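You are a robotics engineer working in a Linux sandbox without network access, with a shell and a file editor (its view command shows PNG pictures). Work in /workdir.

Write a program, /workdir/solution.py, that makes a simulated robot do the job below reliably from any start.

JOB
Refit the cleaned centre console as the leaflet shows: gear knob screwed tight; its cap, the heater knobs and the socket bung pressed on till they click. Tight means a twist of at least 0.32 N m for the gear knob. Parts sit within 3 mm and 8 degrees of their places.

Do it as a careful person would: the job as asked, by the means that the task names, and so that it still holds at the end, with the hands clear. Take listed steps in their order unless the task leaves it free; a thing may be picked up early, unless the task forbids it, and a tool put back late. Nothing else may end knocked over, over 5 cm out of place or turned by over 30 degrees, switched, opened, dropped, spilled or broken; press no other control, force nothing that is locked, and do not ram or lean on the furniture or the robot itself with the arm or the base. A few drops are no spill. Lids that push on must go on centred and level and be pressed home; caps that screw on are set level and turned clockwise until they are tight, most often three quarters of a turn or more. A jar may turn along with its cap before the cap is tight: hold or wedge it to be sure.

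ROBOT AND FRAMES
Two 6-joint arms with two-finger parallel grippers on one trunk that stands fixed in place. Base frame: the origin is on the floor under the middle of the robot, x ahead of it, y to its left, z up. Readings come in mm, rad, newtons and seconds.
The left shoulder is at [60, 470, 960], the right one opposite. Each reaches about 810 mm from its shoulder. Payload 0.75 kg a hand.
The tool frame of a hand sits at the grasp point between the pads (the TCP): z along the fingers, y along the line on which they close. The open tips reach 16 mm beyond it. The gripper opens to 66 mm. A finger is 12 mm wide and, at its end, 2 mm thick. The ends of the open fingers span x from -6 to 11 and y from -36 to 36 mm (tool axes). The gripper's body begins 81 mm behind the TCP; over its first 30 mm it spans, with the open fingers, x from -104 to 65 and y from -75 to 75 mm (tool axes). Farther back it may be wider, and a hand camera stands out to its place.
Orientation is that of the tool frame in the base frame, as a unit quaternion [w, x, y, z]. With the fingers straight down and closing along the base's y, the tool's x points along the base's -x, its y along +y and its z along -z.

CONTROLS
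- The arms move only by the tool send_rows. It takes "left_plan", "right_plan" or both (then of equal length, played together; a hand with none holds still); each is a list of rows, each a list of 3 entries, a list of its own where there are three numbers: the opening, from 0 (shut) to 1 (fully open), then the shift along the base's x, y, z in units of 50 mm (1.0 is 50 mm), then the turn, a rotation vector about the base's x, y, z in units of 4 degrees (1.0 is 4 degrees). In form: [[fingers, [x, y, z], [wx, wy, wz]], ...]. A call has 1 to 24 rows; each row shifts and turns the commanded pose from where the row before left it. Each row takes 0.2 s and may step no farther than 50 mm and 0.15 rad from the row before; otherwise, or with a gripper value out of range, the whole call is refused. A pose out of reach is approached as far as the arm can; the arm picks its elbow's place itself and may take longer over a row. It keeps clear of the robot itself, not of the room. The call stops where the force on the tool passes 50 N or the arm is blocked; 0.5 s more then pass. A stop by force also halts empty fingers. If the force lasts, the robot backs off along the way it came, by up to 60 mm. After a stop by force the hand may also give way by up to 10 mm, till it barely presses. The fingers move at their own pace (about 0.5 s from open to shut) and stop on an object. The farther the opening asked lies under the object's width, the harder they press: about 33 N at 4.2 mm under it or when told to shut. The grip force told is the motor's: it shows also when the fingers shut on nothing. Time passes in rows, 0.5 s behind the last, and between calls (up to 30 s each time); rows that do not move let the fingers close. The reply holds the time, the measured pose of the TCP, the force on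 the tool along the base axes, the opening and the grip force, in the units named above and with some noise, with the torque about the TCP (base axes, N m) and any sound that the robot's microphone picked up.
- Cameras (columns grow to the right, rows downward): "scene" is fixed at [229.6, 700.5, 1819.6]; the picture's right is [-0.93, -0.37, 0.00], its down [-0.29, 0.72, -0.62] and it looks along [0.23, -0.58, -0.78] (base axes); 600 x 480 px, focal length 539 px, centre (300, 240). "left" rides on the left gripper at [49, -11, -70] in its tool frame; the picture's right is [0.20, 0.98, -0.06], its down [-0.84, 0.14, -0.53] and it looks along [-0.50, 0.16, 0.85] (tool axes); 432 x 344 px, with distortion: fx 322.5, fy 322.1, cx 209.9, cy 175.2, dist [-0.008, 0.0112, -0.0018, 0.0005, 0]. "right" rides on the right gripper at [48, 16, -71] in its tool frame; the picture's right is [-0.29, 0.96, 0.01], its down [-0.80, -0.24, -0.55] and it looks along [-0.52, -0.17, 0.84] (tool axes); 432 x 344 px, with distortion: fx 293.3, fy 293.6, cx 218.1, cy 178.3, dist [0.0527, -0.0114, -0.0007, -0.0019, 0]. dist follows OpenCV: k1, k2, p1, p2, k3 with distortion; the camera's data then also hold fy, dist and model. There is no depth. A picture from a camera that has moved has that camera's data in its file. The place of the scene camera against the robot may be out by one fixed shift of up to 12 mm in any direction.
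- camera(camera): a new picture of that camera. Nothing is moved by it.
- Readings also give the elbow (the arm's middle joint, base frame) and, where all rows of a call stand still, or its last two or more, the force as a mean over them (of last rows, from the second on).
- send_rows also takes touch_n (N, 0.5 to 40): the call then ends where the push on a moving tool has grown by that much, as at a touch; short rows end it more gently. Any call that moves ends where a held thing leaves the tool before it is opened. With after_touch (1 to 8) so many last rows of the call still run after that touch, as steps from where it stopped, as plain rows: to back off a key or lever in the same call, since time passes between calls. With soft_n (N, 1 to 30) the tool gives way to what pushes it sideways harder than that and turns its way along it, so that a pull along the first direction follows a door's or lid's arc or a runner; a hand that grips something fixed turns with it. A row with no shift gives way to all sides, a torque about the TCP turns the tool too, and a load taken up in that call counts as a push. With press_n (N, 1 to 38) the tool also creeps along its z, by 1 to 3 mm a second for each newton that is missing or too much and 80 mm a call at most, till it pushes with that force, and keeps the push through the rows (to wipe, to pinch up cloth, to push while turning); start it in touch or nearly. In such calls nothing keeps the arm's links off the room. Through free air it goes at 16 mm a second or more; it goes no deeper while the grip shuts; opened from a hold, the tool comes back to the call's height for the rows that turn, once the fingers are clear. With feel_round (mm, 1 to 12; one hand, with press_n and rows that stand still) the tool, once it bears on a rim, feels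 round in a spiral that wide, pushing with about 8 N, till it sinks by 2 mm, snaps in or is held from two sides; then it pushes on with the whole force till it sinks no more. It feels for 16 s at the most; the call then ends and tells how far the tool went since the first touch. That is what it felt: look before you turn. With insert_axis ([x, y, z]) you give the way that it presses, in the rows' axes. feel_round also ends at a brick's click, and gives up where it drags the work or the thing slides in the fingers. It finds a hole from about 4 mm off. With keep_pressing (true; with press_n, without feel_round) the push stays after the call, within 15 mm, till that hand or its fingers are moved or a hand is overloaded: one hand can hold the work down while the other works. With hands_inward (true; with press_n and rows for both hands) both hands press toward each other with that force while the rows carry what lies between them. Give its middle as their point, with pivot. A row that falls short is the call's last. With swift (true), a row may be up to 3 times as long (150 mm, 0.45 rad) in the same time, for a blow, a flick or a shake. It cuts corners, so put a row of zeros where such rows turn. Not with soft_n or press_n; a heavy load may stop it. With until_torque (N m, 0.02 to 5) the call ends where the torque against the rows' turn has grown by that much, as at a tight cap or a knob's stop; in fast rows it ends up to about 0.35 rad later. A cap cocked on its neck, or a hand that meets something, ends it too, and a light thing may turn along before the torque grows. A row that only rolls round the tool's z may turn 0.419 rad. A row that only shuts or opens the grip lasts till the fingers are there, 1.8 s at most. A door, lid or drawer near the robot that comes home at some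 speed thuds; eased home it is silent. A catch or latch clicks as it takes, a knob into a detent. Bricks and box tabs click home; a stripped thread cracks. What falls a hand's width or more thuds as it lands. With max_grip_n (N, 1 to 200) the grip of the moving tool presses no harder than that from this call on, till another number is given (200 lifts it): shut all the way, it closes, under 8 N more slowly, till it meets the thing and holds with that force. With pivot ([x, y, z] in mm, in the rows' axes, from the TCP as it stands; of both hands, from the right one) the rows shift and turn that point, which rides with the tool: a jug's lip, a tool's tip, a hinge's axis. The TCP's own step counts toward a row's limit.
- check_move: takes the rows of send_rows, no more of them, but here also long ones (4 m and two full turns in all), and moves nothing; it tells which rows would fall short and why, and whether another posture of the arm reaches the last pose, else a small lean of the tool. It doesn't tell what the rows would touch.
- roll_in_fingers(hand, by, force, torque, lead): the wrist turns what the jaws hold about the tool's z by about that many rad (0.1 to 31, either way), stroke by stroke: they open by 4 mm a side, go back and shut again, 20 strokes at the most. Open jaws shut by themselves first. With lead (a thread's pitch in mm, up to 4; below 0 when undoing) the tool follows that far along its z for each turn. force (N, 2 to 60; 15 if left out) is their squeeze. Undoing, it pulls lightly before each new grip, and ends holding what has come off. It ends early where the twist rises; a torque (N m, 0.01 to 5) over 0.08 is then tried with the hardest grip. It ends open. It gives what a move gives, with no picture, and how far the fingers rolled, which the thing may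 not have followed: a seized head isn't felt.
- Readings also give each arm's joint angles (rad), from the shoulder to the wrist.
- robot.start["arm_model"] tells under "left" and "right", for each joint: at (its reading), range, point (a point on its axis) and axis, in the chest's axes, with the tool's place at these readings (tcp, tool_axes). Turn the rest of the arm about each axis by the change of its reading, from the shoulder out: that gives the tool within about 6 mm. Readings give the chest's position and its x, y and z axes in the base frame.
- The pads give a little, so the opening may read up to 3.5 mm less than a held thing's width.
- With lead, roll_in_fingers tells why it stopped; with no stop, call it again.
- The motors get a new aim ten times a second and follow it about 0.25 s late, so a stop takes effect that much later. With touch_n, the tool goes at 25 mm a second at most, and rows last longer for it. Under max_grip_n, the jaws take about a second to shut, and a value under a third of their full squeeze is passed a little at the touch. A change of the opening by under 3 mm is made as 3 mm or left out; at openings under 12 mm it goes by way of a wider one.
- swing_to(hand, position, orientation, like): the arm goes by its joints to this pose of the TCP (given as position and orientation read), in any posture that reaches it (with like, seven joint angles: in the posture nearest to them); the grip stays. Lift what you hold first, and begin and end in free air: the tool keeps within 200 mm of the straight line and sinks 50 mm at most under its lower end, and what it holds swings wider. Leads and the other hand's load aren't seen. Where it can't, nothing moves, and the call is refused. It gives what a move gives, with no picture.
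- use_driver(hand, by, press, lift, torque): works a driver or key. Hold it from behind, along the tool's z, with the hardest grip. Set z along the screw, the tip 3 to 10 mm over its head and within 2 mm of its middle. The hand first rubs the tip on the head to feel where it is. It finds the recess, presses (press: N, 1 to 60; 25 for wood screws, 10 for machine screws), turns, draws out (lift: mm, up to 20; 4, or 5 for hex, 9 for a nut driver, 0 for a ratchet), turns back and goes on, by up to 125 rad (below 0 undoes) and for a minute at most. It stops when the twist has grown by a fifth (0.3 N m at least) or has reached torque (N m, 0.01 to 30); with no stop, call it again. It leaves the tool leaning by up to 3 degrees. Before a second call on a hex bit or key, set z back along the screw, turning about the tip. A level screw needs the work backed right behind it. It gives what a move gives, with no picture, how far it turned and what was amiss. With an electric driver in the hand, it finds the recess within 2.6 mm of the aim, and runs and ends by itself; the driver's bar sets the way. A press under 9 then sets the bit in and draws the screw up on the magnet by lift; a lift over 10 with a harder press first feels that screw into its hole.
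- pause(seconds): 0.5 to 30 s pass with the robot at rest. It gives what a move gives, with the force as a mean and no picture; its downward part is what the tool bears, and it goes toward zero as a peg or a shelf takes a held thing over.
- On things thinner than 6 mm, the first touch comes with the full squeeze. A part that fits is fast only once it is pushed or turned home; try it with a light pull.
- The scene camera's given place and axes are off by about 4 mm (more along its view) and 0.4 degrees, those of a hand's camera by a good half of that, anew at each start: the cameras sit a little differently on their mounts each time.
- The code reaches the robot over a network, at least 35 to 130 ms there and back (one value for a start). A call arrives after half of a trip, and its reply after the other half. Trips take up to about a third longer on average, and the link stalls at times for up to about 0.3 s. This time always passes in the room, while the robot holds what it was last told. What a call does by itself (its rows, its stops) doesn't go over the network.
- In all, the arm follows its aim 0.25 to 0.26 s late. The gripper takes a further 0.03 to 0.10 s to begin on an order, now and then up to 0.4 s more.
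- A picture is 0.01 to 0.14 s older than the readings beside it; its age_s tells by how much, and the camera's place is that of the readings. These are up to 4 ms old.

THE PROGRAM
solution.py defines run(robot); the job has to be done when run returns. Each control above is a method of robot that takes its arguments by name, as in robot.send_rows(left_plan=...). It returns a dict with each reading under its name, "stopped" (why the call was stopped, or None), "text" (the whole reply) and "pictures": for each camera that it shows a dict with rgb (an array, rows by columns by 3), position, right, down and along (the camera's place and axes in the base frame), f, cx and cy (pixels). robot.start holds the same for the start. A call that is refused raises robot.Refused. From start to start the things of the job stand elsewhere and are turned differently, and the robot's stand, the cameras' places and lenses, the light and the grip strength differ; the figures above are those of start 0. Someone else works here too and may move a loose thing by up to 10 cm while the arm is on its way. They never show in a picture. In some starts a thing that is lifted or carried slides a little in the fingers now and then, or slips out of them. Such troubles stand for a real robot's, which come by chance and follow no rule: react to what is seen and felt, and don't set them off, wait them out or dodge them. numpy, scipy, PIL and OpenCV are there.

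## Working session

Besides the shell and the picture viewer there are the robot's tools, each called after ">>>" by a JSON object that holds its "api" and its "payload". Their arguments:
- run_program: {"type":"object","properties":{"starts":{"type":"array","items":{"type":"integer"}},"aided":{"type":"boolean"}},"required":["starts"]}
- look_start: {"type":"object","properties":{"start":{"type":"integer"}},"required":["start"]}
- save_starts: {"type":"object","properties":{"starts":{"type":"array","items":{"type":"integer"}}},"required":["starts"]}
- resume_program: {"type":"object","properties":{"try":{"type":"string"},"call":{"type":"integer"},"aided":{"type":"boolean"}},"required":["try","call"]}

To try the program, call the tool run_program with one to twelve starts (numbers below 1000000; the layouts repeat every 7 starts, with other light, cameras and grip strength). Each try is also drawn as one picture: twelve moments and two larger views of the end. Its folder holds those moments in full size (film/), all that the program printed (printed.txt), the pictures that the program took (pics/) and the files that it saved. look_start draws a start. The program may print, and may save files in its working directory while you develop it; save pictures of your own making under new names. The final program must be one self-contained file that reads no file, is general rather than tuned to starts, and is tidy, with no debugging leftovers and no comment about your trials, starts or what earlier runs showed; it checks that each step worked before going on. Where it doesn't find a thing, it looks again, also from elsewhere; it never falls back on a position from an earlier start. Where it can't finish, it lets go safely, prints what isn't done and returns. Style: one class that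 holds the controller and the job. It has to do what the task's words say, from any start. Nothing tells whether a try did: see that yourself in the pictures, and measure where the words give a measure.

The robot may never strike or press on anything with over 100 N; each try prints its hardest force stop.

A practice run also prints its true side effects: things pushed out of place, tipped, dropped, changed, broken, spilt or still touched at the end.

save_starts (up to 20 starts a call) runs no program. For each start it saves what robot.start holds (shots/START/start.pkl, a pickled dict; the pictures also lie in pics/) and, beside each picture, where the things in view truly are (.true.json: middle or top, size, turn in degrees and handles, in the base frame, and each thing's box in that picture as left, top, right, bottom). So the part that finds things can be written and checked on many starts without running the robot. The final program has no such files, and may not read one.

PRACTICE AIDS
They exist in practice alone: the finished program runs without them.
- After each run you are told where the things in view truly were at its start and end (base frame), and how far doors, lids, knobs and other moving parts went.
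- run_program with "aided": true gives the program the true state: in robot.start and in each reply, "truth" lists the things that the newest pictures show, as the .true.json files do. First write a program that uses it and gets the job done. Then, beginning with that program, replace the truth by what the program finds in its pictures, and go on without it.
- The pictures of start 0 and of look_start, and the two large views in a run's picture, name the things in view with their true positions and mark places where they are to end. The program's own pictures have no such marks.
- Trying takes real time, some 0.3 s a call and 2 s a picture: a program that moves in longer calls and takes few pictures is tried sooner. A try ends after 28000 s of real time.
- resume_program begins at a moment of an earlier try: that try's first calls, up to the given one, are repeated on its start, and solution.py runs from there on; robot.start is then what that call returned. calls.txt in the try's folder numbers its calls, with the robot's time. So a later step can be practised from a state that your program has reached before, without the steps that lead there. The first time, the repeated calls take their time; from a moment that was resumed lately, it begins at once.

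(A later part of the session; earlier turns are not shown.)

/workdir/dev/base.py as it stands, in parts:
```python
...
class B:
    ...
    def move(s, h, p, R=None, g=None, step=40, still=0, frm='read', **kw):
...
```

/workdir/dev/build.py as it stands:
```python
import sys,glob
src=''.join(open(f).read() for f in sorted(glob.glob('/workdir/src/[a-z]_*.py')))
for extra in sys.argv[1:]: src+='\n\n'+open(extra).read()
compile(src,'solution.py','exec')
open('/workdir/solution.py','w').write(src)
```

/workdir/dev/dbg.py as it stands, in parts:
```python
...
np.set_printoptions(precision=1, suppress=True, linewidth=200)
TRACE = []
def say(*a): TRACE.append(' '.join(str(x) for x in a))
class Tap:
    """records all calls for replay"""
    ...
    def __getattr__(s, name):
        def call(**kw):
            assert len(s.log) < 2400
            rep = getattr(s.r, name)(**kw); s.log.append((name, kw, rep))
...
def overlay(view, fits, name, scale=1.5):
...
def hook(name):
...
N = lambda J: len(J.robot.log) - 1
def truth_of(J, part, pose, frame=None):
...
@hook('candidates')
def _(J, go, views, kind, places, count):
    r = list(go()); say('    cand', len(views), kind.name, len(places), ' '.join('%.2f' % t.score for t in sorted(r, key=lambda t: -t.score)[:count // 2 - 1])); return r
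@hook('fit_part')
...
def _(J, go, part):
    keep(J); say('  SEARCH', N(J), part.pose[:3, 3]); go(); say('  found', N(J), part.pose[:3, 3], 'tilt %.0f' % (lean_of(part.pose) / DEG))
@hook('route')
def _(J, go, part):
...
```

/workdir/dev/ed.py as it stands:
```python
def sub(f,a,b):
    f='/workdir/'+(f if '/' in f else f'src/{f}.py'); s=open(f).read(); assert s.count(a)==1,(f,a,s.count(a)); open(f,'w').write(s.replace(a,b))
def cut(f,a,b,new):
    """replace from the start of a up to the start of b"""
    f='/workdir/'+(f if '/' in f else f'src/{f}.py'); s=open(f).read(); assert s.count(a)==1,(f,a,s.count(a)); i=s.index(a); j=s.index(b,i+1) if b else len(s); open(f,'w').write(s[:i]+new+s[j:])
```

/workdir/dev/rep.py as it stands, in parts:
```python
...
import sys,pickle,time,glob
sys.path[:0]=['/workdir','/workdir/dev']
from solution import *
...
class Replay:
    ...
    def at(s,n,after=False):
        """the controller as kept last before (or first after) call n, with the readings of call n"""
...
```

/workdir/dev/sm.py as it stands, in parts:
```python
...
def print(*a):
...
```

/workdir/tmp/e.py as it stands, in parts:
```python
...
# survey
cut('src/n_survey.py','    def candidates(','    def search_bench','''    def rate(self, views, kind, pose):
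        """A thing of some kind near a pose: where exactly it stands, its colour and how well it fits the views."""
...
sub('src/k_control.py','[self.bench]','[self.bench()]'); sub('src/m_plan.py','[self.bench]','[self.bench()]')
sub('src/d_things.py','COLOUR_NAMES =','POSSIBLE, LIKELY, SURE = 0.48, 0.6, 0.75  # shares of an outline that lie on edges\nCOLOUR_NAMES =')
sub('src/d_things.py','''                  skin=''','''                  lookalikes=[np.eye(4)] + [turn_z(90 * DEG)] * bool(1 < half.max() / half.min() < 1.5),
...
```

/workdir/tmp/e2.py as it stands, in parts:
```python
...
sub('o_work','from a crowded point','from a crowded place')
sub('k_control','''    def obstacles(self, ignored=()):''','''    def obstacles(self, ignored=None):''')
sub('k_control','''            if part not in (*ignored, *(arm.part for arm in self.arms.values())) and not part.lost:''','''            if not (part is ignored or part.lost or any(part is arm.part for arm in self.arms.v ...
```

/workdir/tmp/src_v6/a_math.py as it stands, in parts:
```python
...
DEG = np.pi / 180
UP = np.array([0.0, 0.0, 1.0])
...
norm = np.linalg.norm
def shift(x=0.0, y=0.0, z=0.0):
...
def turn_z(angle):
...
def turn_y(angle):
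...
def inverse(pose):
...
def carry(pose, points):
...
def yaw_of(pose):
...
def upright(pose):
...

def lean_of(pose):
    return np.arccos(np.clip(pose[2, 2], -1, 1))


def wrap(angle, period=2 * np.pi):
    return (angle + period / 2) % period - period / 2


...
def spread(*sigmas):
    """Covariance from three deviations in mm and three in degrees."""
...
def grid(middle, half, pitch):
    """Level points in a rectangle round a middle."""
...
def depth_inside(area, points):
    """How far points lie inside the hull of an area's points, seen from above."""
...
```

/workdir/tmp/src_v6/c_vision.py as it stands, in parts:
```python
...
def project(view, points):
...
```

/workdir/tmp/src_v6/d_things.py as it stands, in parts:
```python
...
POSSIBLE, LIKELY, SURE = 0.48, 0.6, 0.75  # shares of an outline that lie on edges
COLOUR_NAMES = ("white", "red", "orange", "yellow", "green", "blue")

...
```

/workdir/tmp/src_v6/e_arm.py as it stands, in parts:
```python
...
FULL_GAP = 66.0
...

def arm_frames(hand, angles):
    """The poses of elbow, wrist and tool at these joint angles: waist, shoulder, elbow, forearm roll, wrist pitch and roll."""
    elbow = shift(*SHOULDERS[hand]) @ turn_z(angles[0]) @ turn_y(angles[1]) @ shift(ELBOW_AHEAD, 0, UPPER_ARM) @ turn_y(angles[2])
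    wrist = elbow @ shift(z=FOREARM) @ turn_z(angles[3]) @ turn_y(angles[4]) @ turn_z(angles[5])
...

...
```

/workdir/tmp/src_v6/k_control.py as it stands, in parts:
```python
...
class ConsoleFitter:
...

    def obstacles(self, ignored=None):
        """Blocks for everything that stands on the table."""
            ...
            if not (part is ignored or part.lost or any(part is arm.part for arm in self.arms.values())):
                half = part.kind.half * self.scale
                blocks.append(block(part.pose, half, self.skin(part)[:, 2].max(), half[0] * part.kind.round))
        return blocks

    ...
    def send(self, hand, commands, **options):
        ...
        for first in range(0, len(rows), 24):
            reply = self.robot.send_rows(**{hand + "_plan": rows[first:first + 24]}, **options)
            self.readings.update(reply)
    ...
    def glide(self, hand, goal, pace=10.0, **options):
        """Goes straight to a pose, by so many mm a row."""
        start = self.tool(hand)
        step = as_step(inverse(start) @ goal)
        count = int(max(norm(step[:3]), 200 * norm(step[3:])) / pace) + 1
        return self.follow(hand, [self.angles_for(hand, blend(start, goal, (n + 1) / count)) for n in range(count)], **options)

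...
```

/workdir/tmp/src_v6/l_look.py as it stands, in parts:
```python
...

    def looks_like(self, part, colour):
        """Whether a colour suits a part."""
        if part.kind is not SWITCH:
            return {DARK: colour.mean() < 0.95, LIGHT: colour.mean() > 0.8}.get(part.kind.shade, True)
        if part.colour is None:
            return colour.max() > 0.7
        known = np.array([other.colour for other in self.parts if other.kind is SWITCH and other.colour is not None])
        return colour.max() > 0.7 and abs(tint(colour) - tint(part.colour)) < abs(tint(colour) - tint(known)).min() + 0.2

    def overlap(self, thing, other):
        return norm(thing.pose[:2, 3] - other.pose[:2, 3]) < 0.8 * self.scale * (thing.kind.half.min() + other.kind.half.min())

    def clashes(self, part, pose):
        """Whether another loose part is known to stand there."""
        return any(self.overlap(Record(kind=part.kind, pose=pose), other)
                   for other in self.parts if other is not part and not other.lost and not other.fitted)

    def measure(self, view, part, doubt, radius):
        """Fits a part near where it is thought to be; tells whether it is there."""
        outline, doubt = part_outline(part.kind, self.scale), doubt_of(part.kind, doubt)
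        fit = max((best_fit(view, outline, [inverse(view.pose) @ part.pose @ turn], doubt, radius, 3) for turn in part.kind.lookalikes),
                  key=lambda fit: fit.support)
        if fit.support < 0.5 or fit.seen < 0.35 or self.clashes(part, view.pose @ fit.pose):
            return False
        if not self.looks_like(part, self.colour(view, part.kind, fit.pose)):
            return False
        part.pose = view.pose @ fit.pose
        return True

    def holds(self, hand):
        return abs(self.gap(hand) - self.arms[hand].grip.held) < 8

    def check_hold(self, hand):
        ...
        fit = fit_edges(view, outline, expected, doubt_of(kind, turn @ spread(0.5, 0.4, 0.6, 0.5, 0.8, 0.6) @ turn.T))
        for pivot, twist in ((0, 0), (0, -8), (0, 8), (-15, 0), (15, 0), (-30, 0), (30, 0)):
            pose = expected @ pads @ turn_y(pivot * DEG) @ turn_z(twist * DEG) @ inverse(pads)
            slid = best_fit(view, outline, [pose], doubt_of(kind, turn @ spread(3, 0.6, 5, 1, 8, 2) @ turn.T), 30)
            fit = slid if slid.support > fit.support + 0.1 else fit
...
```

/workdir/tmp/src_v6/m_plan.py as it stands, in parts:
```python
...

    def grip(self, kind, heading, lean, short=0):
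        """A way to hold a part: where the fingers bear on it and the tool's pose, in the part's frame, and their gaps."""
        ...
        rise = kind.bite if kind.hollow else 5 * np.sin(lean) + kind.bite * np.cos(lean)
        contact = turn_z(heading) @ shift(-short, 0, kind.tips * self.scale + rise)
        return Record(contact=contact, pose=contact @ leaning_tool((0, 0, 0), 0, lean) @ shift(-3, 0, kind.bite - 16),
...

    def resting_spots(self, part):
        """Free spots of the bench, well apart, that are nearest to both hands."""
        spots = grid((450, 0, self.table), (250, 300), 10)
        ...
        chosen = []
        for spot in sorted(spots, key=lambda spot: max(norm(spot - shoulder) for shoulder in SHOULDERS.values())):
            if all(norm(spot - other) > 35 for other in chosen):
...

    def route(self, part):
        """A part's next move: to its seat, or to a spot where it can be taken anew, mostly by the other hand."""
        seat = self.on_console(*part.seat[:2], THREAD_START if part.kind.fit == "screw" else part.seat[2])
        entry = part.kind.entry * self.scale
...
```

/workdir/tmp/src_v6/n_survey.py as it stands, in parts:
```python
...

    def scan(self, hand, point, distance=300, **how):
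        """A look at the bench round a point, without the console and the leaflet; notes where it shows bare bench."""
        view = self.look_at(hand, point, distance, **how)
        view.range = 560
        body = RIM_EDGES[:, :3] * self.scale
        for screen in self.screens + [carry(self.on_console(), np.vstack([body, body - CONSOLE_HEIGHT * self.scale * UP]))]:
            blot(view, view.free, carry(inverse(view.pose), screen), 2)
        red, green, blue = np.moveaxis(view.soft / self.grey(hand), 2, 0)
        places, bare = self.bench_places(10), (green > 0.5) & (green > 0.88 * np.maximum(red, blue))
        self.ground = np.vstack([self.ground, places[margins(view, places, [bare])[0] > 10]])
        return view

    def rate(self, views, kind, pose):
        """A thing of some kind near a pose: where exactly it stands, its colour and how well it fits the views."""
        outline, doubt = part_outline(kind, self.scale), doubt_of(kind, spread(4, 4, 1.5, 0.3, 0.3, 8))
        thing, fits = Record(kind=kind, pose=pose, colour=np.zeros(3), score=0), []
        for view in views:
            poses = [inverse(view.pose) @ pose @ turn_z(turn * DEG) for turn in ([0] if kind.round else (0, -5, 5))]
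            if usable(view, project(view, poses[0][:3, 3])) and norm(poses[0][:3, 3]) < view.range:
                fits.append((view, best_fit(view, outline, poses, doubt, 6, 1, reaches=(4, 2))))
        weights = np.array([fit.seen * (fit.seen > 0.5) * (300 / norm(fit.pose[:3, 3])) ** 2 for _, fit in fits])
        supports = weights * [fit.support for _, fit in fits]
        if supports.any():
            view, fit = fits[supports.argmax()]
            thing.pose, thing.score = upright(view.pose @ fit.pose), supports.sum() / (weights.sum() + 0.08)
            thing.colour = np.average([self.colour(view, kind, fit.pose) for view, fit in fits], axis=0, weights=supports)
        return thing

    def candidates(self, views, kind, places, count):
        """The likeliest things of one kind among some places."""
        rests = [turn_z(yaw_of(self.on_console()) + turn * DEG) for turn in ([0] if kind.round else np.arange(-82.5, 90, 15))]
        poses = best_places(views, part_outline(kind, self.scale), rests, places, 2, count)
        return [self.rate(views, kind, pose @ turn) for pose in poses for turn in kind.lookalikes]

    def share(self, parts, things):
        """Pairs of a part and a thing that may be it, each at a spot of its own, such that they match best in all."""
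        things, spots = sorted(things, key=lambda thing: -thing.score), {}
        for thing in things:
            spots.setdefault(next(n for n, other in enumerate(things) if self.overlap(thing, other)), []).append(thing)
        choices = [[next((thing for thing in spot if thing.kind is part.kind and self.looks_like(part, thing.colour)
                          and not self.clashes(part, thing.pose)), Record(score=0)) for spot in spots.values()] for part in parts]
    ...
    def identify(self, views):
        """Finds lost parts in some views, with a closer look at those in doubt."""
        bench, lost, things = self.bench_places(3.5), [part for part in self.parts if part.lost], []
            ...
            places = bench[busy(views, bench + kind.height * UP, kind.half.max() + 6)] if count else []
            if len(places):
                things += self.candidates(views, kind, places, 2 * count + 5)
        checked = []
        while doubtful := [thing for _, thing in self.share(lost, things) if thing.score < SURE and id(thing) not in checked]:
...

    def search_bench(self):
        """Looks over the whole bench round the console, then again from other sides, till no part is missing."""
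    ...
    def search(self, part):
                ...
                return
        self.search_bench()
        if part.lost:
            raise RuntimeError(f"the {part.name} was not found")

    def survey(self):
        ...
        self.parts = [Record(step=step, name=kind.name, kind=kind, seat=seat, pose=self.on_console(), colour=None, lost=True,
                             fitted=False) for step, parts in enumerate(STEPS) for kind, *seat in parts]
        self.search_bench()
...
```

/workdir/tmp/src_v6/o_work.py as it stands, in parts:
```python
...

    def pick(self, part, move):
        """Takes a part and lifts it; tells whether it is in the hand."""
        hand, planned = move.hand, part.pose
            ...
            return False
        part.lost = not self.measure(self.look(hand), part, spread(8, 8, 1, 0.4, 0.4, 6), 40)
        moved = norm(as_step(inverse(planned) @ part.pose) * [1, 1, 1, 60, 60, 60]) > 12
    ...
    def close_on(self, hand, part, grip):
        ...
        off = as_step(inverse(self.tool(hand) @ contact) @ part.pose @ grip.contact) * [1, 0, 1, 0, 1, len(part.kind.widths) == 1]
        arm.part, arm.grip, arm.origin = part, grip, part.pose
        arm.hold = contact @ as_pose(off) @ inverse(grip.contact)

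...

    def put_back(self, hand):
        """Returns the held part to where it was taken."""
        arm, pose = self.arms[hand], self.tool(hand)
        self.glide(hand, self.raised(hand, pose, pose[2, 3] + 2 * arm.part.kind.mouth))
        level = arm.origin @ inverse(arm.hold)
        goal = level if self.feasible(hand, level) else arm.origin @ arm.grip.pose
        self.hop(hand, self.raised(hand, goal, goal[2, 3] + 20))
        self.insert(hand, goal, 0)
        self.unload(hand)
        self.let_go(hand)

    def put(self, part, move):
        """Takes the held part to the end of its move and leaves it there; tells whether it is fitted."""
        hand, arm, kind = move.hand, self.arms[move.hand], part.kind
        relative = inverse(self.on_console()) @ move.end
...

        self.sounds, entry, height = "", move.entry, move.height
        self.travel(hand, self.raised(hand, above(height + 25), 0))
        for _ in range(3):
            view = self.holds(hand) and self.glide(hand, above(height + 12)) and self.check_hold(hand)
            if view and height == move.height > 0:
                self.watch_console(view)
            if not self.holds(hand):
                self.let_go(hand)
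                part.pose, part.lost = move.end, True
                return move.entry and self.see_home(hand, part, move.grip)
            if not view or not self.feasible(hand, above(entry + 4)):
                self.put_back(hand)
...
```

```bash
cd /workdir; cat > tmp/e1.py <<'E'
import sys; sys.path[:0]=['/workdir/dev']
from ed import *
sub('a_math','''def lean_of(pose):
    return np.arccos(np.clip(pose[2, 2], -1, 1))
''','''def lean_of(pose):
    return np.arccos(np.clip(pose[2, 2], -1, 1))


def toppled(pose):
    return lean_of(pose) > 25 * DEG
''')
sub('d_things','''COLOUR_NAMES =''','''ON_FOOT, ON_SIDE, ON_HEAD = TILTS = 0, 82 * DEG, 180 * DEG
COLOUR_NAMES =''')
sub('k_control','''    def obstacles(self, ignored=None):''','''    def lying(self, kind, tilt, spin=0.0):
        """The pose of a part that rests on the ground with some tilt, its middle over the origin."""
        pose = turn_y(tilt) @ turn_z(spin) @ shift(z=-kind.height * self.scale / 2)
        return shift(z=-carry(pose, kind.skin * self.scale)[:, 2].min()) @ pose if tilt else turn_z(spin)

    def obstacles(self, ignored=None):''')
sub('k_control','''                half = part.kind.half * self.scale
                blocks.append(block(part.pose, half, self.skin(part)[:, 2].max(), half[0] * part.kind.round))
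''','''                middle = part.pose @ shift(z=part.kind.height * self.scale / 2)
                half = np.hypot(part.kind.half, toppled(middle) * part.kind.height / 2) * self.scale
                blocks.append(block(middle, half, self.skin(part)[:, 2].max(), half[0] * part.kind.round))
''')
cut('l_look','''    def looks_like(self, part, colour):''','''    def holds(self, hand):''','''    def looks_like(self, part, colour):
        """Whether a colour suits a part."""
        if part.kind is not SWITCH:
            return {DARK: colour.mean() < 0.95, LIGHT: colour.mean() > 0.8}.get(part.kind.shade, True)
        if part.colour is None:
            return colour.max() > 0.7
        known = np.array([other.colour for other in self.parts if other.kind is SWITCH and other.colour is not None])
        return colour.max() > 0.7 and abs(tint(colour) - tint(part.colour)) < abs(tint(colour) - tint(known)).min() + 0.2

    def overlap(self, thing, other):
        first, second = (carry(one.pose, one.kind.height * self.scale / 2 * UP) for one in (thing, other))
        return norm((first - second)[:2]) < 0.8 * self.scale * (thing.kind.half.min() + other.kind.half.min())

    def may_be(self, part, thing):
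        """Whether a thing that was seen suits a part and stands where no other loose part is known to."""
        others = [other for other in self.parts if other is not part and not other.lost and not other.fitted]
        return (thing.kind is part.kind and (toppled(thing.pose) or self.looks_like(part, thing.colour))
                and not any(self.overlap(thing, other) for other in others))

    def measure(self, view, part, doubt, radius):
        """Fits a part near where it is thought to be; tells whether it is there."""
        outline, doubt = part_outline(part.kind, self.scale), doubt_of(part.kind, doubt)
        fit = max((best_fit(view, outline, [inverse(view.pose) @ part.pose @ turn], doubt, radius, 3) for turn in part.kind.lookalikes),
                  key=lambda fit: fit.support)
        thing = Record(kind=part.kind, pose=view.pose @ fit.pose, colour=self.colour(view, part.kind, fit.pose))
        if fit.support < 0.5 or fit.seen < 0.35 or not self.may_be(part, thing):
            return False
        part.pose = thing.pose
        return True

''')
sub('l_look','''        for pivot, twist in ((0, 0), (0, -8), (0, 8), (-15, 0), (15, 0), (-30, 0), (30, 0)):
            pose = expected @ pads @ turn_y(pivot * DEG) @ turn_z(twist * DEG) @ inverse(pads)
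''','''        for pivot, twist, drop in SLIDES:
            pose = shift(*-drop * view.pose[2, :3]) @ expected @ pads @ turn_y(pivot * DEG) @ turn_z(twist * DEG) @ inverse(pads)
''')
sub('e_arm','''

def arm_frames(''','''# Ways in which a part may have moved in the fingers: degrees about the pads and about its axis, and mm downward.
SLIDES = ((0, 0, 0), (0, -8, 0), (0, 8, 0), (0, 0, 10), (-15, 0, 0), (15, 0, 0), (0, 0, 20), (-30, 0, 0), (30, 0, 0))


def arm_frames(''')
sub('m_plan','''    def grip(self, kind, heading, lean, short=0):''','''    def grip(self, kind, heading, lean, short=0, level=None):''')
sub('m_plan','''shift(-short, 0, kind.tips * self.scale + rise)''','''shift(-short, 0, level or kind.tips * self.scale + rise)''')
sub('m_plan','''    def resting_spots(self, part):
        """Free spots of the bench, well apart, that are nearest to both hands."""''','''    def resting_spots(self, part, hands=SHOULDERS):
        """Free spots of the bench, well apart, that are nearest to these hands."""''')
sub('m_plan','''max(norm(spot - shoulder) for shoulder in SHOULDERS.values())''','''max(norm(spot - SHOULDERS[hand]) for hand in hands)''')
sub('m_plan','''    def route(self, part):
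        """A part's next move: to its seat, or to a spot where it can be taken anew, mostly by the other hand."""
''','''    def righting(self, part):
        """A move that stands a toppled part on its foot, or else lays it with its top towards the shoulder for the next."""
        kind, blocks = part.kind, self.obstacles(part) + [self.bench()]
        level = max(min(kind.tips + kind.bite, kind.height - 7) * self.scale, 7)
        best = Record(cost=np.inf, hand=None)
        for hand in self.arms:
            spots = [shift(*spot) @ turn_z(bearing(hand, spot)) for spot in self.resting_spots(part, [hand])[::5]]
            ends = [(spot @ self.lying(kind, -tilt, spin * DEG), 12 * tilt) for tilt, step in ((ON_FOOT, 30), (ON_SIDE, 90))
                    for spot in spots for spin in range(0, 360, 30 if kind.round else step)]
            for heading, lean in itertools.product(kind.flats or range(0, 360, 15), range(-180, 180, 6)):
                grip = self.grip(kind, heading * DEG, lean * DEG, level=level)
                balls, spans = gripper_balls(grip.loose), grip.loose < FULL_GAP and not kind.hollow
                way = np.array([grip.pose, grip.pose @ shift(z=-30)])
                taking = self.strain(hand, part.pose @ way, balls, blocks) + 10 * (part.pose @ grip.pose)[2, 1] ** 2
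                for end, toll in ends if spans else ():
                    if taking + toll < best.cost and (leaving := self.strain(hand, end @ way, balls, blocks)) < best.cost - taking - toll:
                        best = Record(cost=taking + toll + leaving, hand=hand, grip=grip, entry=0, height=0, end=end)
        return best

    def route(self, part):
        """A part's next move: to its seat, or to a spot where it can be taken anew, mostly by the other hand."""
        if toppled(part.pose):
            return self.righting(part)
''')
cut('n_survey','''    def scan(self, hand, point''','''    def search_bench(self):''','''    def scan(self, hand, point, distance=300, **how):
        """A look round a point, without the leaflet and, unless a part may lie on it, the console; notes bare bench."""
        view = self.look_at(hand, point, distance, **how)
        view.range = 560
        rim = carry(self.on_console(), RIM_EDGES[:, :3] * self.scale)
        body = np.vstack([rim, rim - CONSOLE_HEIGHT * self.scale * UP])
        for screen in self.screens + [body] * (not any(part.lost and part.upset for part in self.parts)):
            blot(view, view.free, carry(inverse(view.pose), screen), 2)
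        red, green, blue = np.moveaxis(view.soft / self.grey(hand), 2, 0)
        places, bare = self.bench_places(10), (green > 0.5) & (green > 0.88 * np.maximum(red, blue))
        self.ground = np.vstack([self.ground, places[margins(view, places, [bare])[0] > 10]])
        return view

    def rate(self, views, kind, pose):
        """A thing of some kind near a pose: where exactly it stands, its colour and how well it fits the views."""
        outline, doubt = part_outline(kind, self.scale), doubt_of(kind, spread(4, 4, 1.5, 0.3, 0.3, 8) + toppled(pose) * ASKEW)
        thing, fits = Record(kind=kind, pose=pose, colour=np.zeros(3), score=0), []
        for view in views:
            poses = [inverse(view.pose) @ pose @ turn_z(turn * DEG) for turn in ([0] if kind.round else (0, -5, 5))]
            if usable(view, project(view, poses[0][:3, 3])) and norm(poses[0][:3, 3]) < view.range:
                fits.append((view, best_fit(view, outline, poses, doubt, 6, 1, reaches=(4, 2))))
        weights = np.array([fit.seen * (fit.seen > 0.5) * (300 / norm(fit.pose[:3, 3])) ** 2 for _, fit in fits])
        supports = weights * [fit.support for _, fit in fits]
        if supports.any():
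            view, fit = fits[supports.argmax()]
            thing.pose = view.pose @ fit.pose if toppled(pose) else upright(view.pose @ fit.pose)
            thing.score = supports.sum() / (weights.sum() + 0.08) - 0.08 * toppled(pose)
            thing.colour = np.average([self.colour(view, kind, fit.pose) for view, fit in fits], axis=0, weights=supports)
        return thing

    def candidates(self, views, kind, tilt, places, count):
        """The likeliest things of one kind and tilt among some places."""
        turns = range(0, 360, 15) if tilt == ON_SIDE else [0] if kind.round else np.arange(-82.5, 90, 15)
        rests = [turn_z(yaw_of(self.on_console()) + turn * DEG) @ self.lying(kind, tilt) for turn in turns]
        poses = best_places(views, part_outline(kind, self.scale), rests, places, 2, count)
        return [self.rate(views, kind, pose @ turn) for pose in poses for turn in kind.lookalikes]

    def share(self, parts, things):
        """Pairs of a part and a thing that may be it, each at a spot of its own, such that they match best in all."""
        things, spots = sorted(things, key=lambda thing: -thing.score), {}
        for thing in things:
            spots.setdefault(next(n for n, other in enumerate(things) if self.overlap(thing, other)), []).append(thing)
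        choices = [[next((thing for thing in spot if self.may_be(part, thing)), Record(score=0)) for spot in spots.values()]
                   for part in parts]
        gains = np.array([[max(thing.score - POSSIBLE, 0) for thing in row] for row in choices])
        return [(parts[row], choices[row][column]) for row, column in zip(*linear_sum_assignment(-gains)) if gains[row, column]]

    def identify(self, views):
        """Finds lost parts in some views, with a closer look at those in doubt; upset ones may lie any way up."""
        bench, lost, things = self.bench_places(3.5), [part for part in self.parts if part.lost], []
        deck = carry(self.on_console(), grid((0, 0, 0), CONSOLE_HALF * self.scale, 3.5))
        deck, depth = deck[block_distances(self.obstacles(), deck + 6 * UP) > 5], depth_inside(self.ground, bench)
        for kind in KINDS:
            upset = [part.upset for part in lost if part.kind is kind]
            places = np.vstack([bench[depth > -80], deck]) if any(upset) else bench[depth > -5]
            places = places[busy(views, places + kind.height * UP, kind.half.max() + 6)] if upset else []
            for tilt in TILTS if len(places) else ():
                if tilt == ON_FOOT or any(upset):
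                    things += self.candidates(views, kind, tilt, places, 2 * len(upset) + 5)
        checked = []
        while doubtful := [thing for _, thing in self.share(lost, things) if thing.score < SURE and id(thing) not in checked]:
            point = doubtful[0].pose[:3, 3]
            views = views + [self.scan(self.nearer_hands(point)[0], point, 200)]
            for thing in [thing for thing in things if self.overlap(thing, doubtful[0])]:
                vars(thing).update(vars(self.rate(views, thing.kind, thing.pose)))
                checked.append(id(thing))
        for part, thing in self.share(lost, [thing for thing in things if thing.score > LIKELY]):
            part.pose, part.lost = thing.pose, False
            part.colour = thing.colour if part.colour is None else part.colour

''')
sub('n_survey','''                return
        self.search_bench()
''','''                return
        part.upset = True
        self.search_bench()
''')
sub('n_survey','''                             fitted=False) for''','''                             upset=False, fitted=False) for''')
sub('d_things','''COLOUR_NAMES =''','''ASKEW = spread(3, 3, 4, 8, 8, 0)  # what is added to the doubt about a part that has toppled
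COLOUR_NAMES =''')
sub('o_work','''spread(8, 8, 1, 0.4, 0.4, 6), 40)''','''spread(8, 8, 1, 0.4, 0.4, 6) + toppled(planned) * ASKEW, 40)''')
sub('o_work','''        start = self.tool(hand)
        if self.glide(hand, self.raised(hand, start, start[2, 3] + 20)) and self.check_hold(hand):
            return True
''','''        start = self.tool(hand)
        if self.threaded(part) or self.lift(hand, 20) and self.check_hold(hand):
            return True
''')
sub('o_work','''    def pick(self, part, move):
        """Takes a part and lifts it; tells whether it is in the hand."""''','''    def threaded(self, part):
        """Whether a part sits on the lever's thread, so that lifting it would lift the console."""
        off = inverse(self.on_console(LEVER_X, 0, LEVER_TOP)) @ part.pose
        return part.kind.fit == "screw" and norm(off[:2, 3]) < 5 and off[2, 3] < 1 and lean_of(off) < 10 * DEG

    def lift(self, hand, height):
        """Lifts the held part; tells whether it came free."""
        start = self.tool(hand)
        return self.glide(hand, self.raised(hand, start, start[2, 3] + height)) and self.push(hand) > -13

    def pick(self, part, move):
        """Takes a part and, unless it is on its thread, lifts it; tells whether it is in the hand."""''')
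sub('o_work','''        arm.part, arm.grip, arm.origin = part, grip, part.pose
''','''        arm.part, arm.grip, arm.origin, part.upset = part, grip, part.pose, True
''')
cut('o_work','''    def put_back(self, hand):''','''    def put(self, part, move):''','''    def put_back(self, hand):
        """Returns the held part to where it was taken, or leaves it where it is caught."""
        arm, start = self.arms[hand], self.tool(hand)
        if self.lift(hand, 20 + 2 * arm.part.kind.mouth):
            level = arm.origin @ inverse(arm.hold)
            goal = level if self.feasible(hand, level) else arm.origin @ arm.grip.pose
            self.hop(hand, self.raised(hand, goal, goal[2, 3] + 20))
            self.insert(hand, goal, 0)
            self.unload(hand)
        else:
            self.glide(hand, start)
        self.let_go(hand)

''')
sub('o_work','''        self.sounds, entry, height = "", move.entry, move.height
''','''        if self.threaded(part):
            return self.screw(hand, part)
        self.sounds, entry, height = "", move.entry, move.height
''')
sub('o_work','''            if view and height == move.height > 0:
                self.watch_console(view)
            if not self.holds(hand):
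                self.let_go(hand)
                part.pose, part.lost = move.end, True
                return move.entry and self.see_home(hand, part, move.grip)
''','''            if view and height == move.height > 0 and not self.threaded(part):
                self.watch_console(view)
            if not self.holds(hand) or self.threaded(part):
                return self.after_slip(part, move)
''')
sub('o_work','''    def put(self, part, move):''','''    def after_slip(self, part, move):
        """Gives up a part that has slipped; tells whether it fell on its seat and is home all the same."""
        self.let_go(move.hand)
        part.lost = True
        if not move.entry or norm((part.pose - move.end)[:2, 3]) > 20:
            return False
        part.pose = move.end
        return self.see_home(move.hand, part, move.grip)

    def put(self, part, move):''')
sub('dev/dbg.py','''def _(J, go, views, kind, places, count):
    r = list(go()); say('    cand', len(views), kind.name,''','''def _(J, go, views, kind, tilt, places, count):
    r = list(go()); say('    cand', len(views), kind.name, round(tilt / DEG),''')
E
python tmp/e1.py && python dev/build.py dev/dbg.py && cat > tmp/a2.py <<'E'
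import sys; sys.path[:0]=['/workdir/dev']
from rep import *
R=Replay('031_start40'); J=R.at(800); print(bool(J.check_hold('right')), TRACE[-1], J.threaded(J.arms['right'].part))
R=Replay('031_start44'); J=R.at(723)
for p in J.parts: p.upset=False
knob=J.parts[-2]; knob.upset=True; knob.lost=True
views=[]
for n in range(724,len(R.log)):
    if R.log[n][0]=='camera':
        _,v=R.view(n); v.range=560
        pt=carry(inverse(v.pose),[769,-224,762])
        if usable(v,project(v,pt)) and norm(pt)<450: views.append(v); print(n,pt)
pickle.dump(views,open('tmp/v44.pkl','wb'))
J.scan=lambda *a,**k: views[-1]
t=time.time(); J.identify(views[:2]); print(time.time()-t); print('\n'.join(TRACE[-3:])); print(knob.lost,carry(knob.pose,[0,0,24]),lean_of(knob.pose)/DEG, knob.pose[:3,2])
t=time.time(); m=J.righting(knob); print(time.time()-t, m)
E
cd tmp; python a2.py
```

```text
True     hold 800 True [  2.34   0.16 -19.64   0.23   2.2    0.  ] 0.15 0.16 0.17 0.16 0.75 0.91 seen 0.81 gap 41.1/41.7 TRUE-est [-0.82 -1.63 -0.64] tilt 2 True
761 [ 42.19 -17.82 299.84]
765 [110.64 152.98 338.3 ]
771 [-130.27  -30.88  270.99]
777 [-71.39   3.89 314.6 ]
783 [-25.3  -38.78 274.1 ]
787 [  6.76  -3.38 204.9 ]
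817 [125.95  25.16 338.35]
821 [-34.92 -26.42 285.17]
831 [-151.36  -71.84  210.17]
833 [ 46.67 -16.91 295.55]
839 [ 16.47 -11.2  195.04]
871 [ 20.5  -13.92 300.35]
881 [ 59.32 -58.47 244.9 ]
887 [-35.62  21.58 341.47]
889 [  3.75  -1.7  203.73]Traceback (most recent call last):
  File "/workdir/tmp/a2.py", line 13, in <module>
    pickle.dump(views,open('tmp/v44.pkl','wb'))
                      ~~~~^^^^^^^^^^^^^^^^^^^^
FileNotFoundError: [Errno 2] No such file or directory: 'tmp/v44.pkl'
```

```bash
cd /workdir/tmp; sed -i "s#pickle.dump(views,open('tmp/v44.pkl','wb'))##; s#; print(n,pt)##" a2.py; python a2.py
```

```text
True     hold 800 True [  2.34   0.16 -19.64   0.23   2.2    0.  ] 0.15 0.16 0.17 0.16 0.75 0.91 seen 0.81 gap 41.1/41.7 TRUE-est [-0.82 -1.63 -0.64] tilt 2 True
1.4066822528839111
    cand 2 gear knob 0 6320 0.42 0.42
    cand 2 gear knob 82 6320 0.43 0.31
    cand 2 gear knob 180 6320 0.43 0.29
True [579.1  -26.53 874.45] 1.4787793334710982e-06 [0. 0. 1.]
1.423917293548584 namespace(cost=np.float64(0.9792432230117325), hand='right', grip=namespace(contact=array([[ 0.  , -1.  ,  0.  ,  0.  ],
       [ 1.  ,  0.  ,  0.  ,  0.  ],
       [ 0.  ,  0.  ,  1.  , 30.66],
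       [ 0.  ,  0.  ,  0.  ,  1.  ]]), pose=array([[-0.  , -1.  ,  0.  ,  0.  ],
       [-0.81,  0.  ,  0.59,  0.66],
       [-0.59,  0.  , -0.81, 34.85],
       [ 0.  ,  0.  ,  0.  ,  1.  ]]), held=np.float64(45.51481268854134), loose=np.float64(59.51481268854134), firm=0, heading=1.5707963267948966, lean=0.6283185307179586), entry=0, height=0, end=array([[  -0.72,    0.7 ,    0.  ,  380.  ],
       [  -0.7 ,   -0.72,    0.  , -160.  ],
       [   0.  ,    0.  ,    1.  ,  741.56],
       [   0.  ,    0.  ,    0.  ,    1.  ]]))
```

```bash
cd /workdir/tmp; cat ../dev/mont.py; cat > a3.py <<'E'
import sys; sys.path[:0]=['/workdir/dev']
from rep import *
R=Replay('031_start44')
ims=[]
for n in (761,787):
    J,v=R.view(n); ims.append(cv2.resize((255*(v.rgb/255)**.7).astype('u1')[::-1,::-1,::-1],None,fx=1.5,fy=1.5,interpolation=cv2.INTER_CUBIC))
cv2.imwrite('a.png',np.hstack(ims)); print(depth_inside(J.ground,np.array([[769,-224,0.]])))
E
python a3.py
```

```text
import sys, numpy as np, cv2
def mont(ims, out, cols=3, scale=1.0, rot=False, labels=None):
    L=[]
    for i,im in enumerate(ims):
        if isinstance(im,str): im=cv2.imread(im)[:,:,::-1]
        if im.ndim==2: im=np.dstack([im]*3)
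        im=np.clip(im,0,255).astype(np.uint8)
        if rot: im=im[::-1,::-1]
        im=np.ascontiguousarray(cv2.resize(np.ascontiguousarray(im),None,fx=scale,fy=scale,interpolation=cv2.INTER_CUBIC if scale>1 else cv2.INTER_AREA))
        if labels is not None: cv2.putText(im,str(labels[i]),(4,14),0,0.5,(255,255,0),1)
        L.append(im)
    h=max(i.shape[0] for i in L); w=max(i.shape[1] for i in L)
    rows=(len(L)+cols-1)//cols
    M=np.zeros((rows*h,min(cols,len(L))*w,3),np.uint8)
    for k,i in enumerate(L): M[k//cols*h:k//cols*h+i.shape[0],k%cols*w:k%cols*w+i.shape[1]]=i
    cv2.imwrite(out,M[:,:,::-1])
if __name__=='__main__':
    mont(sys.argv[5:],sys.argv[1],int(sys.argv[2]),float(sys.argv[3]),int(sys.argv[4]),[a.split('/')[-1][:-4] for a in sys.argv[5:]])
[77.12]
```

View /workdir/tmp/a.png

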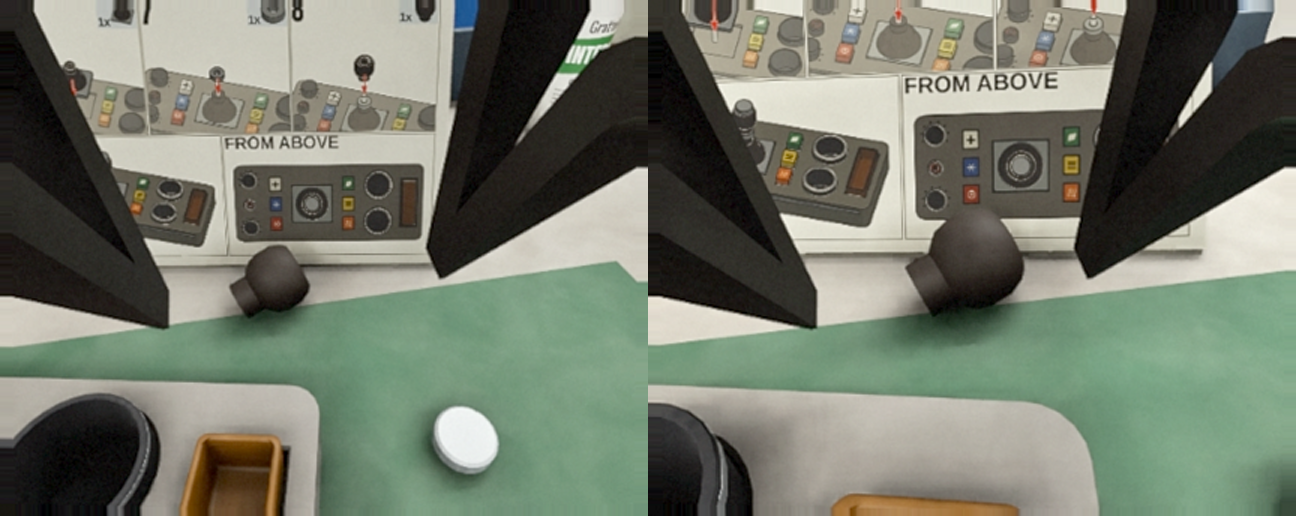

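```bash
cd /workdir/tmp; cat > a3.py <<'E'
import sys; sys.path[:0]=['/workdir/dev']
from rep import *
R=Replay('031_start44')
J=R.at(723)
vs=[R.view(n)[1] for n in (761,787)]
b=J.bench_places(3.5); print(norm(b[:,:2]-[769,-224],axis=1).min())
pl=grid((769,-224,J.table),(30,30),3.5); print(busy(vs,pl+46*UP,28).mean())
for v in vs:
  th=J.candidates([v],GEAR_KNOB,ON_SIDE,pl,3)
  for t in th: print(t.score,carry(t.pose,[0,0,24]),t.pose[:3,2])
t=th[0]
f=fit_edges(v,part_outline(GEAR_KNOB,J.scale),inverse(v.pose)@t.pose,spread(1,1,1,1,1,0)); overlay(v,[f],'a',3)
im=cv2.imread('a.jpg'); cv2.imwrite('a.png',im[300:750,400:900])
E
python a3.py
```

```text
1.835692006947981
1.0
0.30347170094825576 [ 761.71 -201.43  758.14] [ 0.48 -0.87  0.08]
0.41647521030962215 [ 757.63 -232.01  763.94] [ 0.99 -0.01  0.11]
0.2914620239384799 [ 770.81 -243.87  761.65] [0.64 0.76 0.11]
0.1973843615257736 [ 790.79 -254.15  763.2 ] [ 0.28 -0.95  0.12]
0.25405660959027265 [ 770.83 -193.98  765.59] [-0.04  0.99  0.17]
0.4146485510820806 [ 762.17 -229.8   761.61] [ 0.97 -0.23  0.05]
```

View /workdir/tmp/a.png

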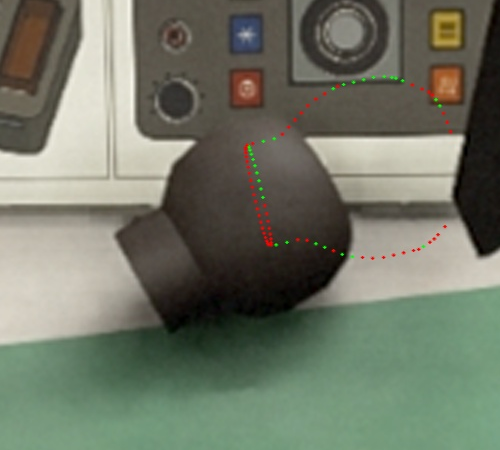

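```bash
cd /workdir/tmp; cat > a3.py <<'E'
import sys; sys.path[:0]=['/workdir/dev']
from rep import *
R=Replay('031_start44')
J=R.at(723)
vs=[R.view(n)[1] for n in (761,787)]; v=vs[1]; o=part_outline(GEAR_KNOB,J.scale)
rests=[turn_z(a*DEG)@J.lying(GEAR_KNOB,ON_SIDE) for a in range(0,360,15)]
fs=[best_fit(v,o,[inverse(v.pose)@shift(769,-224,J.table)@r],doubt_of(GEAR_KNOB,spread(4,4,4,8,8,0)),20) for r in rests]
print([round(f.support,2) for f in fs]); f=max(fs,key=lambda f:f.support); P=v.pose@f.pose; print(carry(P,[0,0,24]),P[:3,2],J.table)
pl=grid((769,-224,J.table),(30,30),3.5); s=sweep([v],o,rests,pl,2); print(s.max(1).round(2))
overlay(v,[f],'a',3)
im=cv2.imread('a.jpg'); cv2.imwrite('a.png',im[300:750,400:900])
E
python a3.py
```

```text
[np.float64(0.51), np.float64(0.45), np.float64(0.44), np.float64(0.49), np.float64(0.49), np.float64(0.53), np.float64(0.53), np.float64(0.46), np.float64(0.5), np.float64(0.44), np.float64(0.38), np.float64(0.27), np.float64(0.36), np.float64(0.43), np.float64(0.41), np.float64(0.43), np.float64(0.38), np.float64(0.51), np.float64(0.49), np.float64(0.58), np.float64(0.74), np.float64(0.77), np.float64(0.53), np.float64(0.52)]
[ 765.2  -226.58  761.58] [ 0.53 -0.81  0.25] 741.5632502717581
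[0.24 0.21 0.26 0.3  0.27 0.27 0.3  0.15 0.18 0.23 0.18 0.15 0.12 0.12 0.14 0.16 0.19 0.16 0.19 0.28 0.29 0.23 0.24 0.22]
```

View /workdir/tmp/a.png

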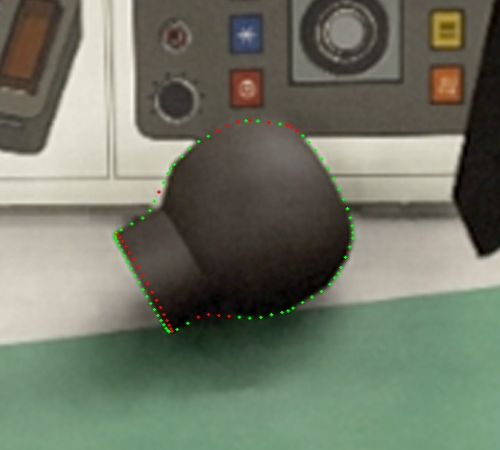

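```bash
cd /workdir; cat > tmp/e1.py <<'E'
import sys; sys.path[:0]=['/workdir/dev']
from ed import *
cut('n_survey','''    def candidates(self, views''','''    def share(self''','''    def candidates(self, views, kind, places, count, upset):
        """The likeliest things of one kind among some places; upset ones may lie any way up."""
        flat = [0] if kind.round else np.arange(-82.5, 90, 15)
        fallen = [(ON_HEAD, flat)] + [(ON_SIDE, range(first, first + 40, 10)) for first in range(0, 360, 40)]
        for tilt, turns in [(ON_FOOT, flat)] + fallen * upset:
            rests = [turn_z(yaw_of(self.on_console()) + turn * DEG) @ self.lying(kind, tilt) for turn in turns]
            for pose in best_places(views, part_outline(kind, self.scale), rests, places, *((3, 3) if tilt else (2, count))):
                yield from (self.rate(views, kind, pose @ turn) for turn in kind.lookalikes)

''')
sub('n_survey','''            for tilt in TILTS if len(places) else ():
                if tilt == ON_FOOT or any(upset):
                    things += self.candidates(views, kind, tilt, places, 2 * len(upset) + 5)
''','''            if len(places):
                things += self.candidates(views, kind, places, 2 * len(upset) + 5, any(upset))
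''')
sub('n_survey','''those in doubt; upset ones may lie any way up."""''','''those in doubt."""''')
sub('n_survey','''doubt, 6, 1, reaches=(4, 2))))''','''doubt, 6, 1, reaches=(6, 4) * toppled(pose) + (4, 2))))''')
sub('a_math','''return lean_of(pose) > 25 * DEG''','''return bool(lean_of(pose) > 25 * DEG)''')
sub('d_things',''' = TILTS = ''',''' = ''')
sub('dev/dbg.py','''def _(J, go, views, kind, tilt, places, count):
    r = list(go()); say('    cand', len(views), kind.name, round(tilt / DEG), len(places), ' '.join('%.2f' % t.score for t in sorted(r, key=lambda t: -t.score)[:count // 2 - 1]))''','''def _(J, go, views, kind, places, count, upset):
    r = list(go()); say('    cand', len(views), kind.name, len(places), ' '.join('%.2f' % t.score + upset * ('@%s/%.0f' % (t.pose[:3, 3].astype(int), lean_of(t.pose) / DEG)) for t in sorted(r, key=lambda t: -t.score)[:count // 2 - 1 + upset]))''')
sub('dev/dbg.py',"""'tilt %.0f' % (lean_of(part.pose) / DEG))
@hook('route')""","""'tilt %.0f' % (lean_of(part.pose) / DEG), truth_of(J, part, part.pose))
@hook('route')""")
E
python tmp/e1.py && python dev/build.py dev/dbg.py; cd tmp; python a2.py | cut -c1-300 | head -8
```

```text
True     hold 800 True [  2.34   0.16 -19.64   0.23   2.2    0.  ] 0.15 0.16 0.17 0.16 0.75 0.91 seen 0.81 gap 41.1/41.7 TRUE-est [-0.82 -1.63 -0.64] tilt 2 True
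2.9114296436309814
    hold 800 True [  2.34   0.16 -19.64   0.23   2.2    0.  ] 0.15 0.16 0.17 0.16 0.75 0.91 seen 0.81 gap 41.1/41.7 TRUE-est [-0.82 -1.63 -0.64] tilt 2
    cand 2 gear knob 6320 0.52@[ 734 -230  762]/83 0.43@[ 554 -290  809]/82 0.42@[ 751 -232  741]/0
True [579.1  -26.53 874.45] 1.4787793334710982e-06 [0. 0. 1.]
1.4354238510131836 namespace(cost=np.float64(0.9792432230117325), hand='right', grip=namespace(contact=array([[ 0.  , -1.  ,  0.  ,  0.  ],
       [ 1.  ,  0.  ,  0.  ,  0.  ],
       [ 0.  ,  0.  ,  1.  , 30.66],
```

```bash
cd /workdir; sed -i 's/assert len(s.log) < 2400/assert len(s.log) < CAP/; s/^TRACE = \[\]/TRACE = []; CAP = 2400/' dev/dbg.py; cat > dev/drops.py <<'E'
CAP = 4500
def main(J, robot):
    rng = np.random.default_rng(int(robot.start['left_position'][0] * 1000)); want = Record(share=None)
    real = Tap.__getattr__(robot, 'send_rows')
    def send_rows(**kw):
        (key, rows), = kw.items(); h = key[:-5]; arm = J.arms[h]
        if want.share is None or len(rows) < 5 or not arm.part: return real(**kw)
        k = min(int(len(rows) * want.share), len(rows)); want.share = None
        g = (J.gap(h) + (-8 if arm.part.kind.hollow else 8)) / 66
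        real(**{key: (rows[:k] + [[g] + r[1:] for r in rows[k:k + 1]] + [[g, [0, 0, 0], [0, 0, 0]]] * 2)[:24]})
        rep = dict(real(**{key: [[g, [0, 0, 0], [0, 0, 0]]] + [[rows[0][0], [0, 0, 0], [0, 0, 0]]] * 3})); rep['stopped'] = 'drop'
        say('NOTE DROP%d/%d@%d' % (k, len(rows), N(J))); return rep
    robot.send_rows = send_rows
    J.survey()
    sw = rng.choice(6, 2, replace=False).tolist()
    for n, part in enumerate(J.parts):
        want.share = rng.uniform(0.1, 1.25) if n in sw + [6, 8, 11, 12, 13, 14, 15] + [10] * (rng.random() < .4) else None
        try: J.fit_part(part)
        except RuntimeError as e:
            print(e); say('NOTE FAILED', e)
            for h, arm in J.arms.items():
                if arm.part: J.put_back(h)
    for h in J.arms: J.park(h)
@hook('screw')
def _(J, go, h, knob):
    if J.parts[12].fitted and J.parts[13].fitted: return go()
    J.let_go(h); return True
E
python dev/build.py dev/dbg.py dev/drops.py
```

```text
(no output)
```

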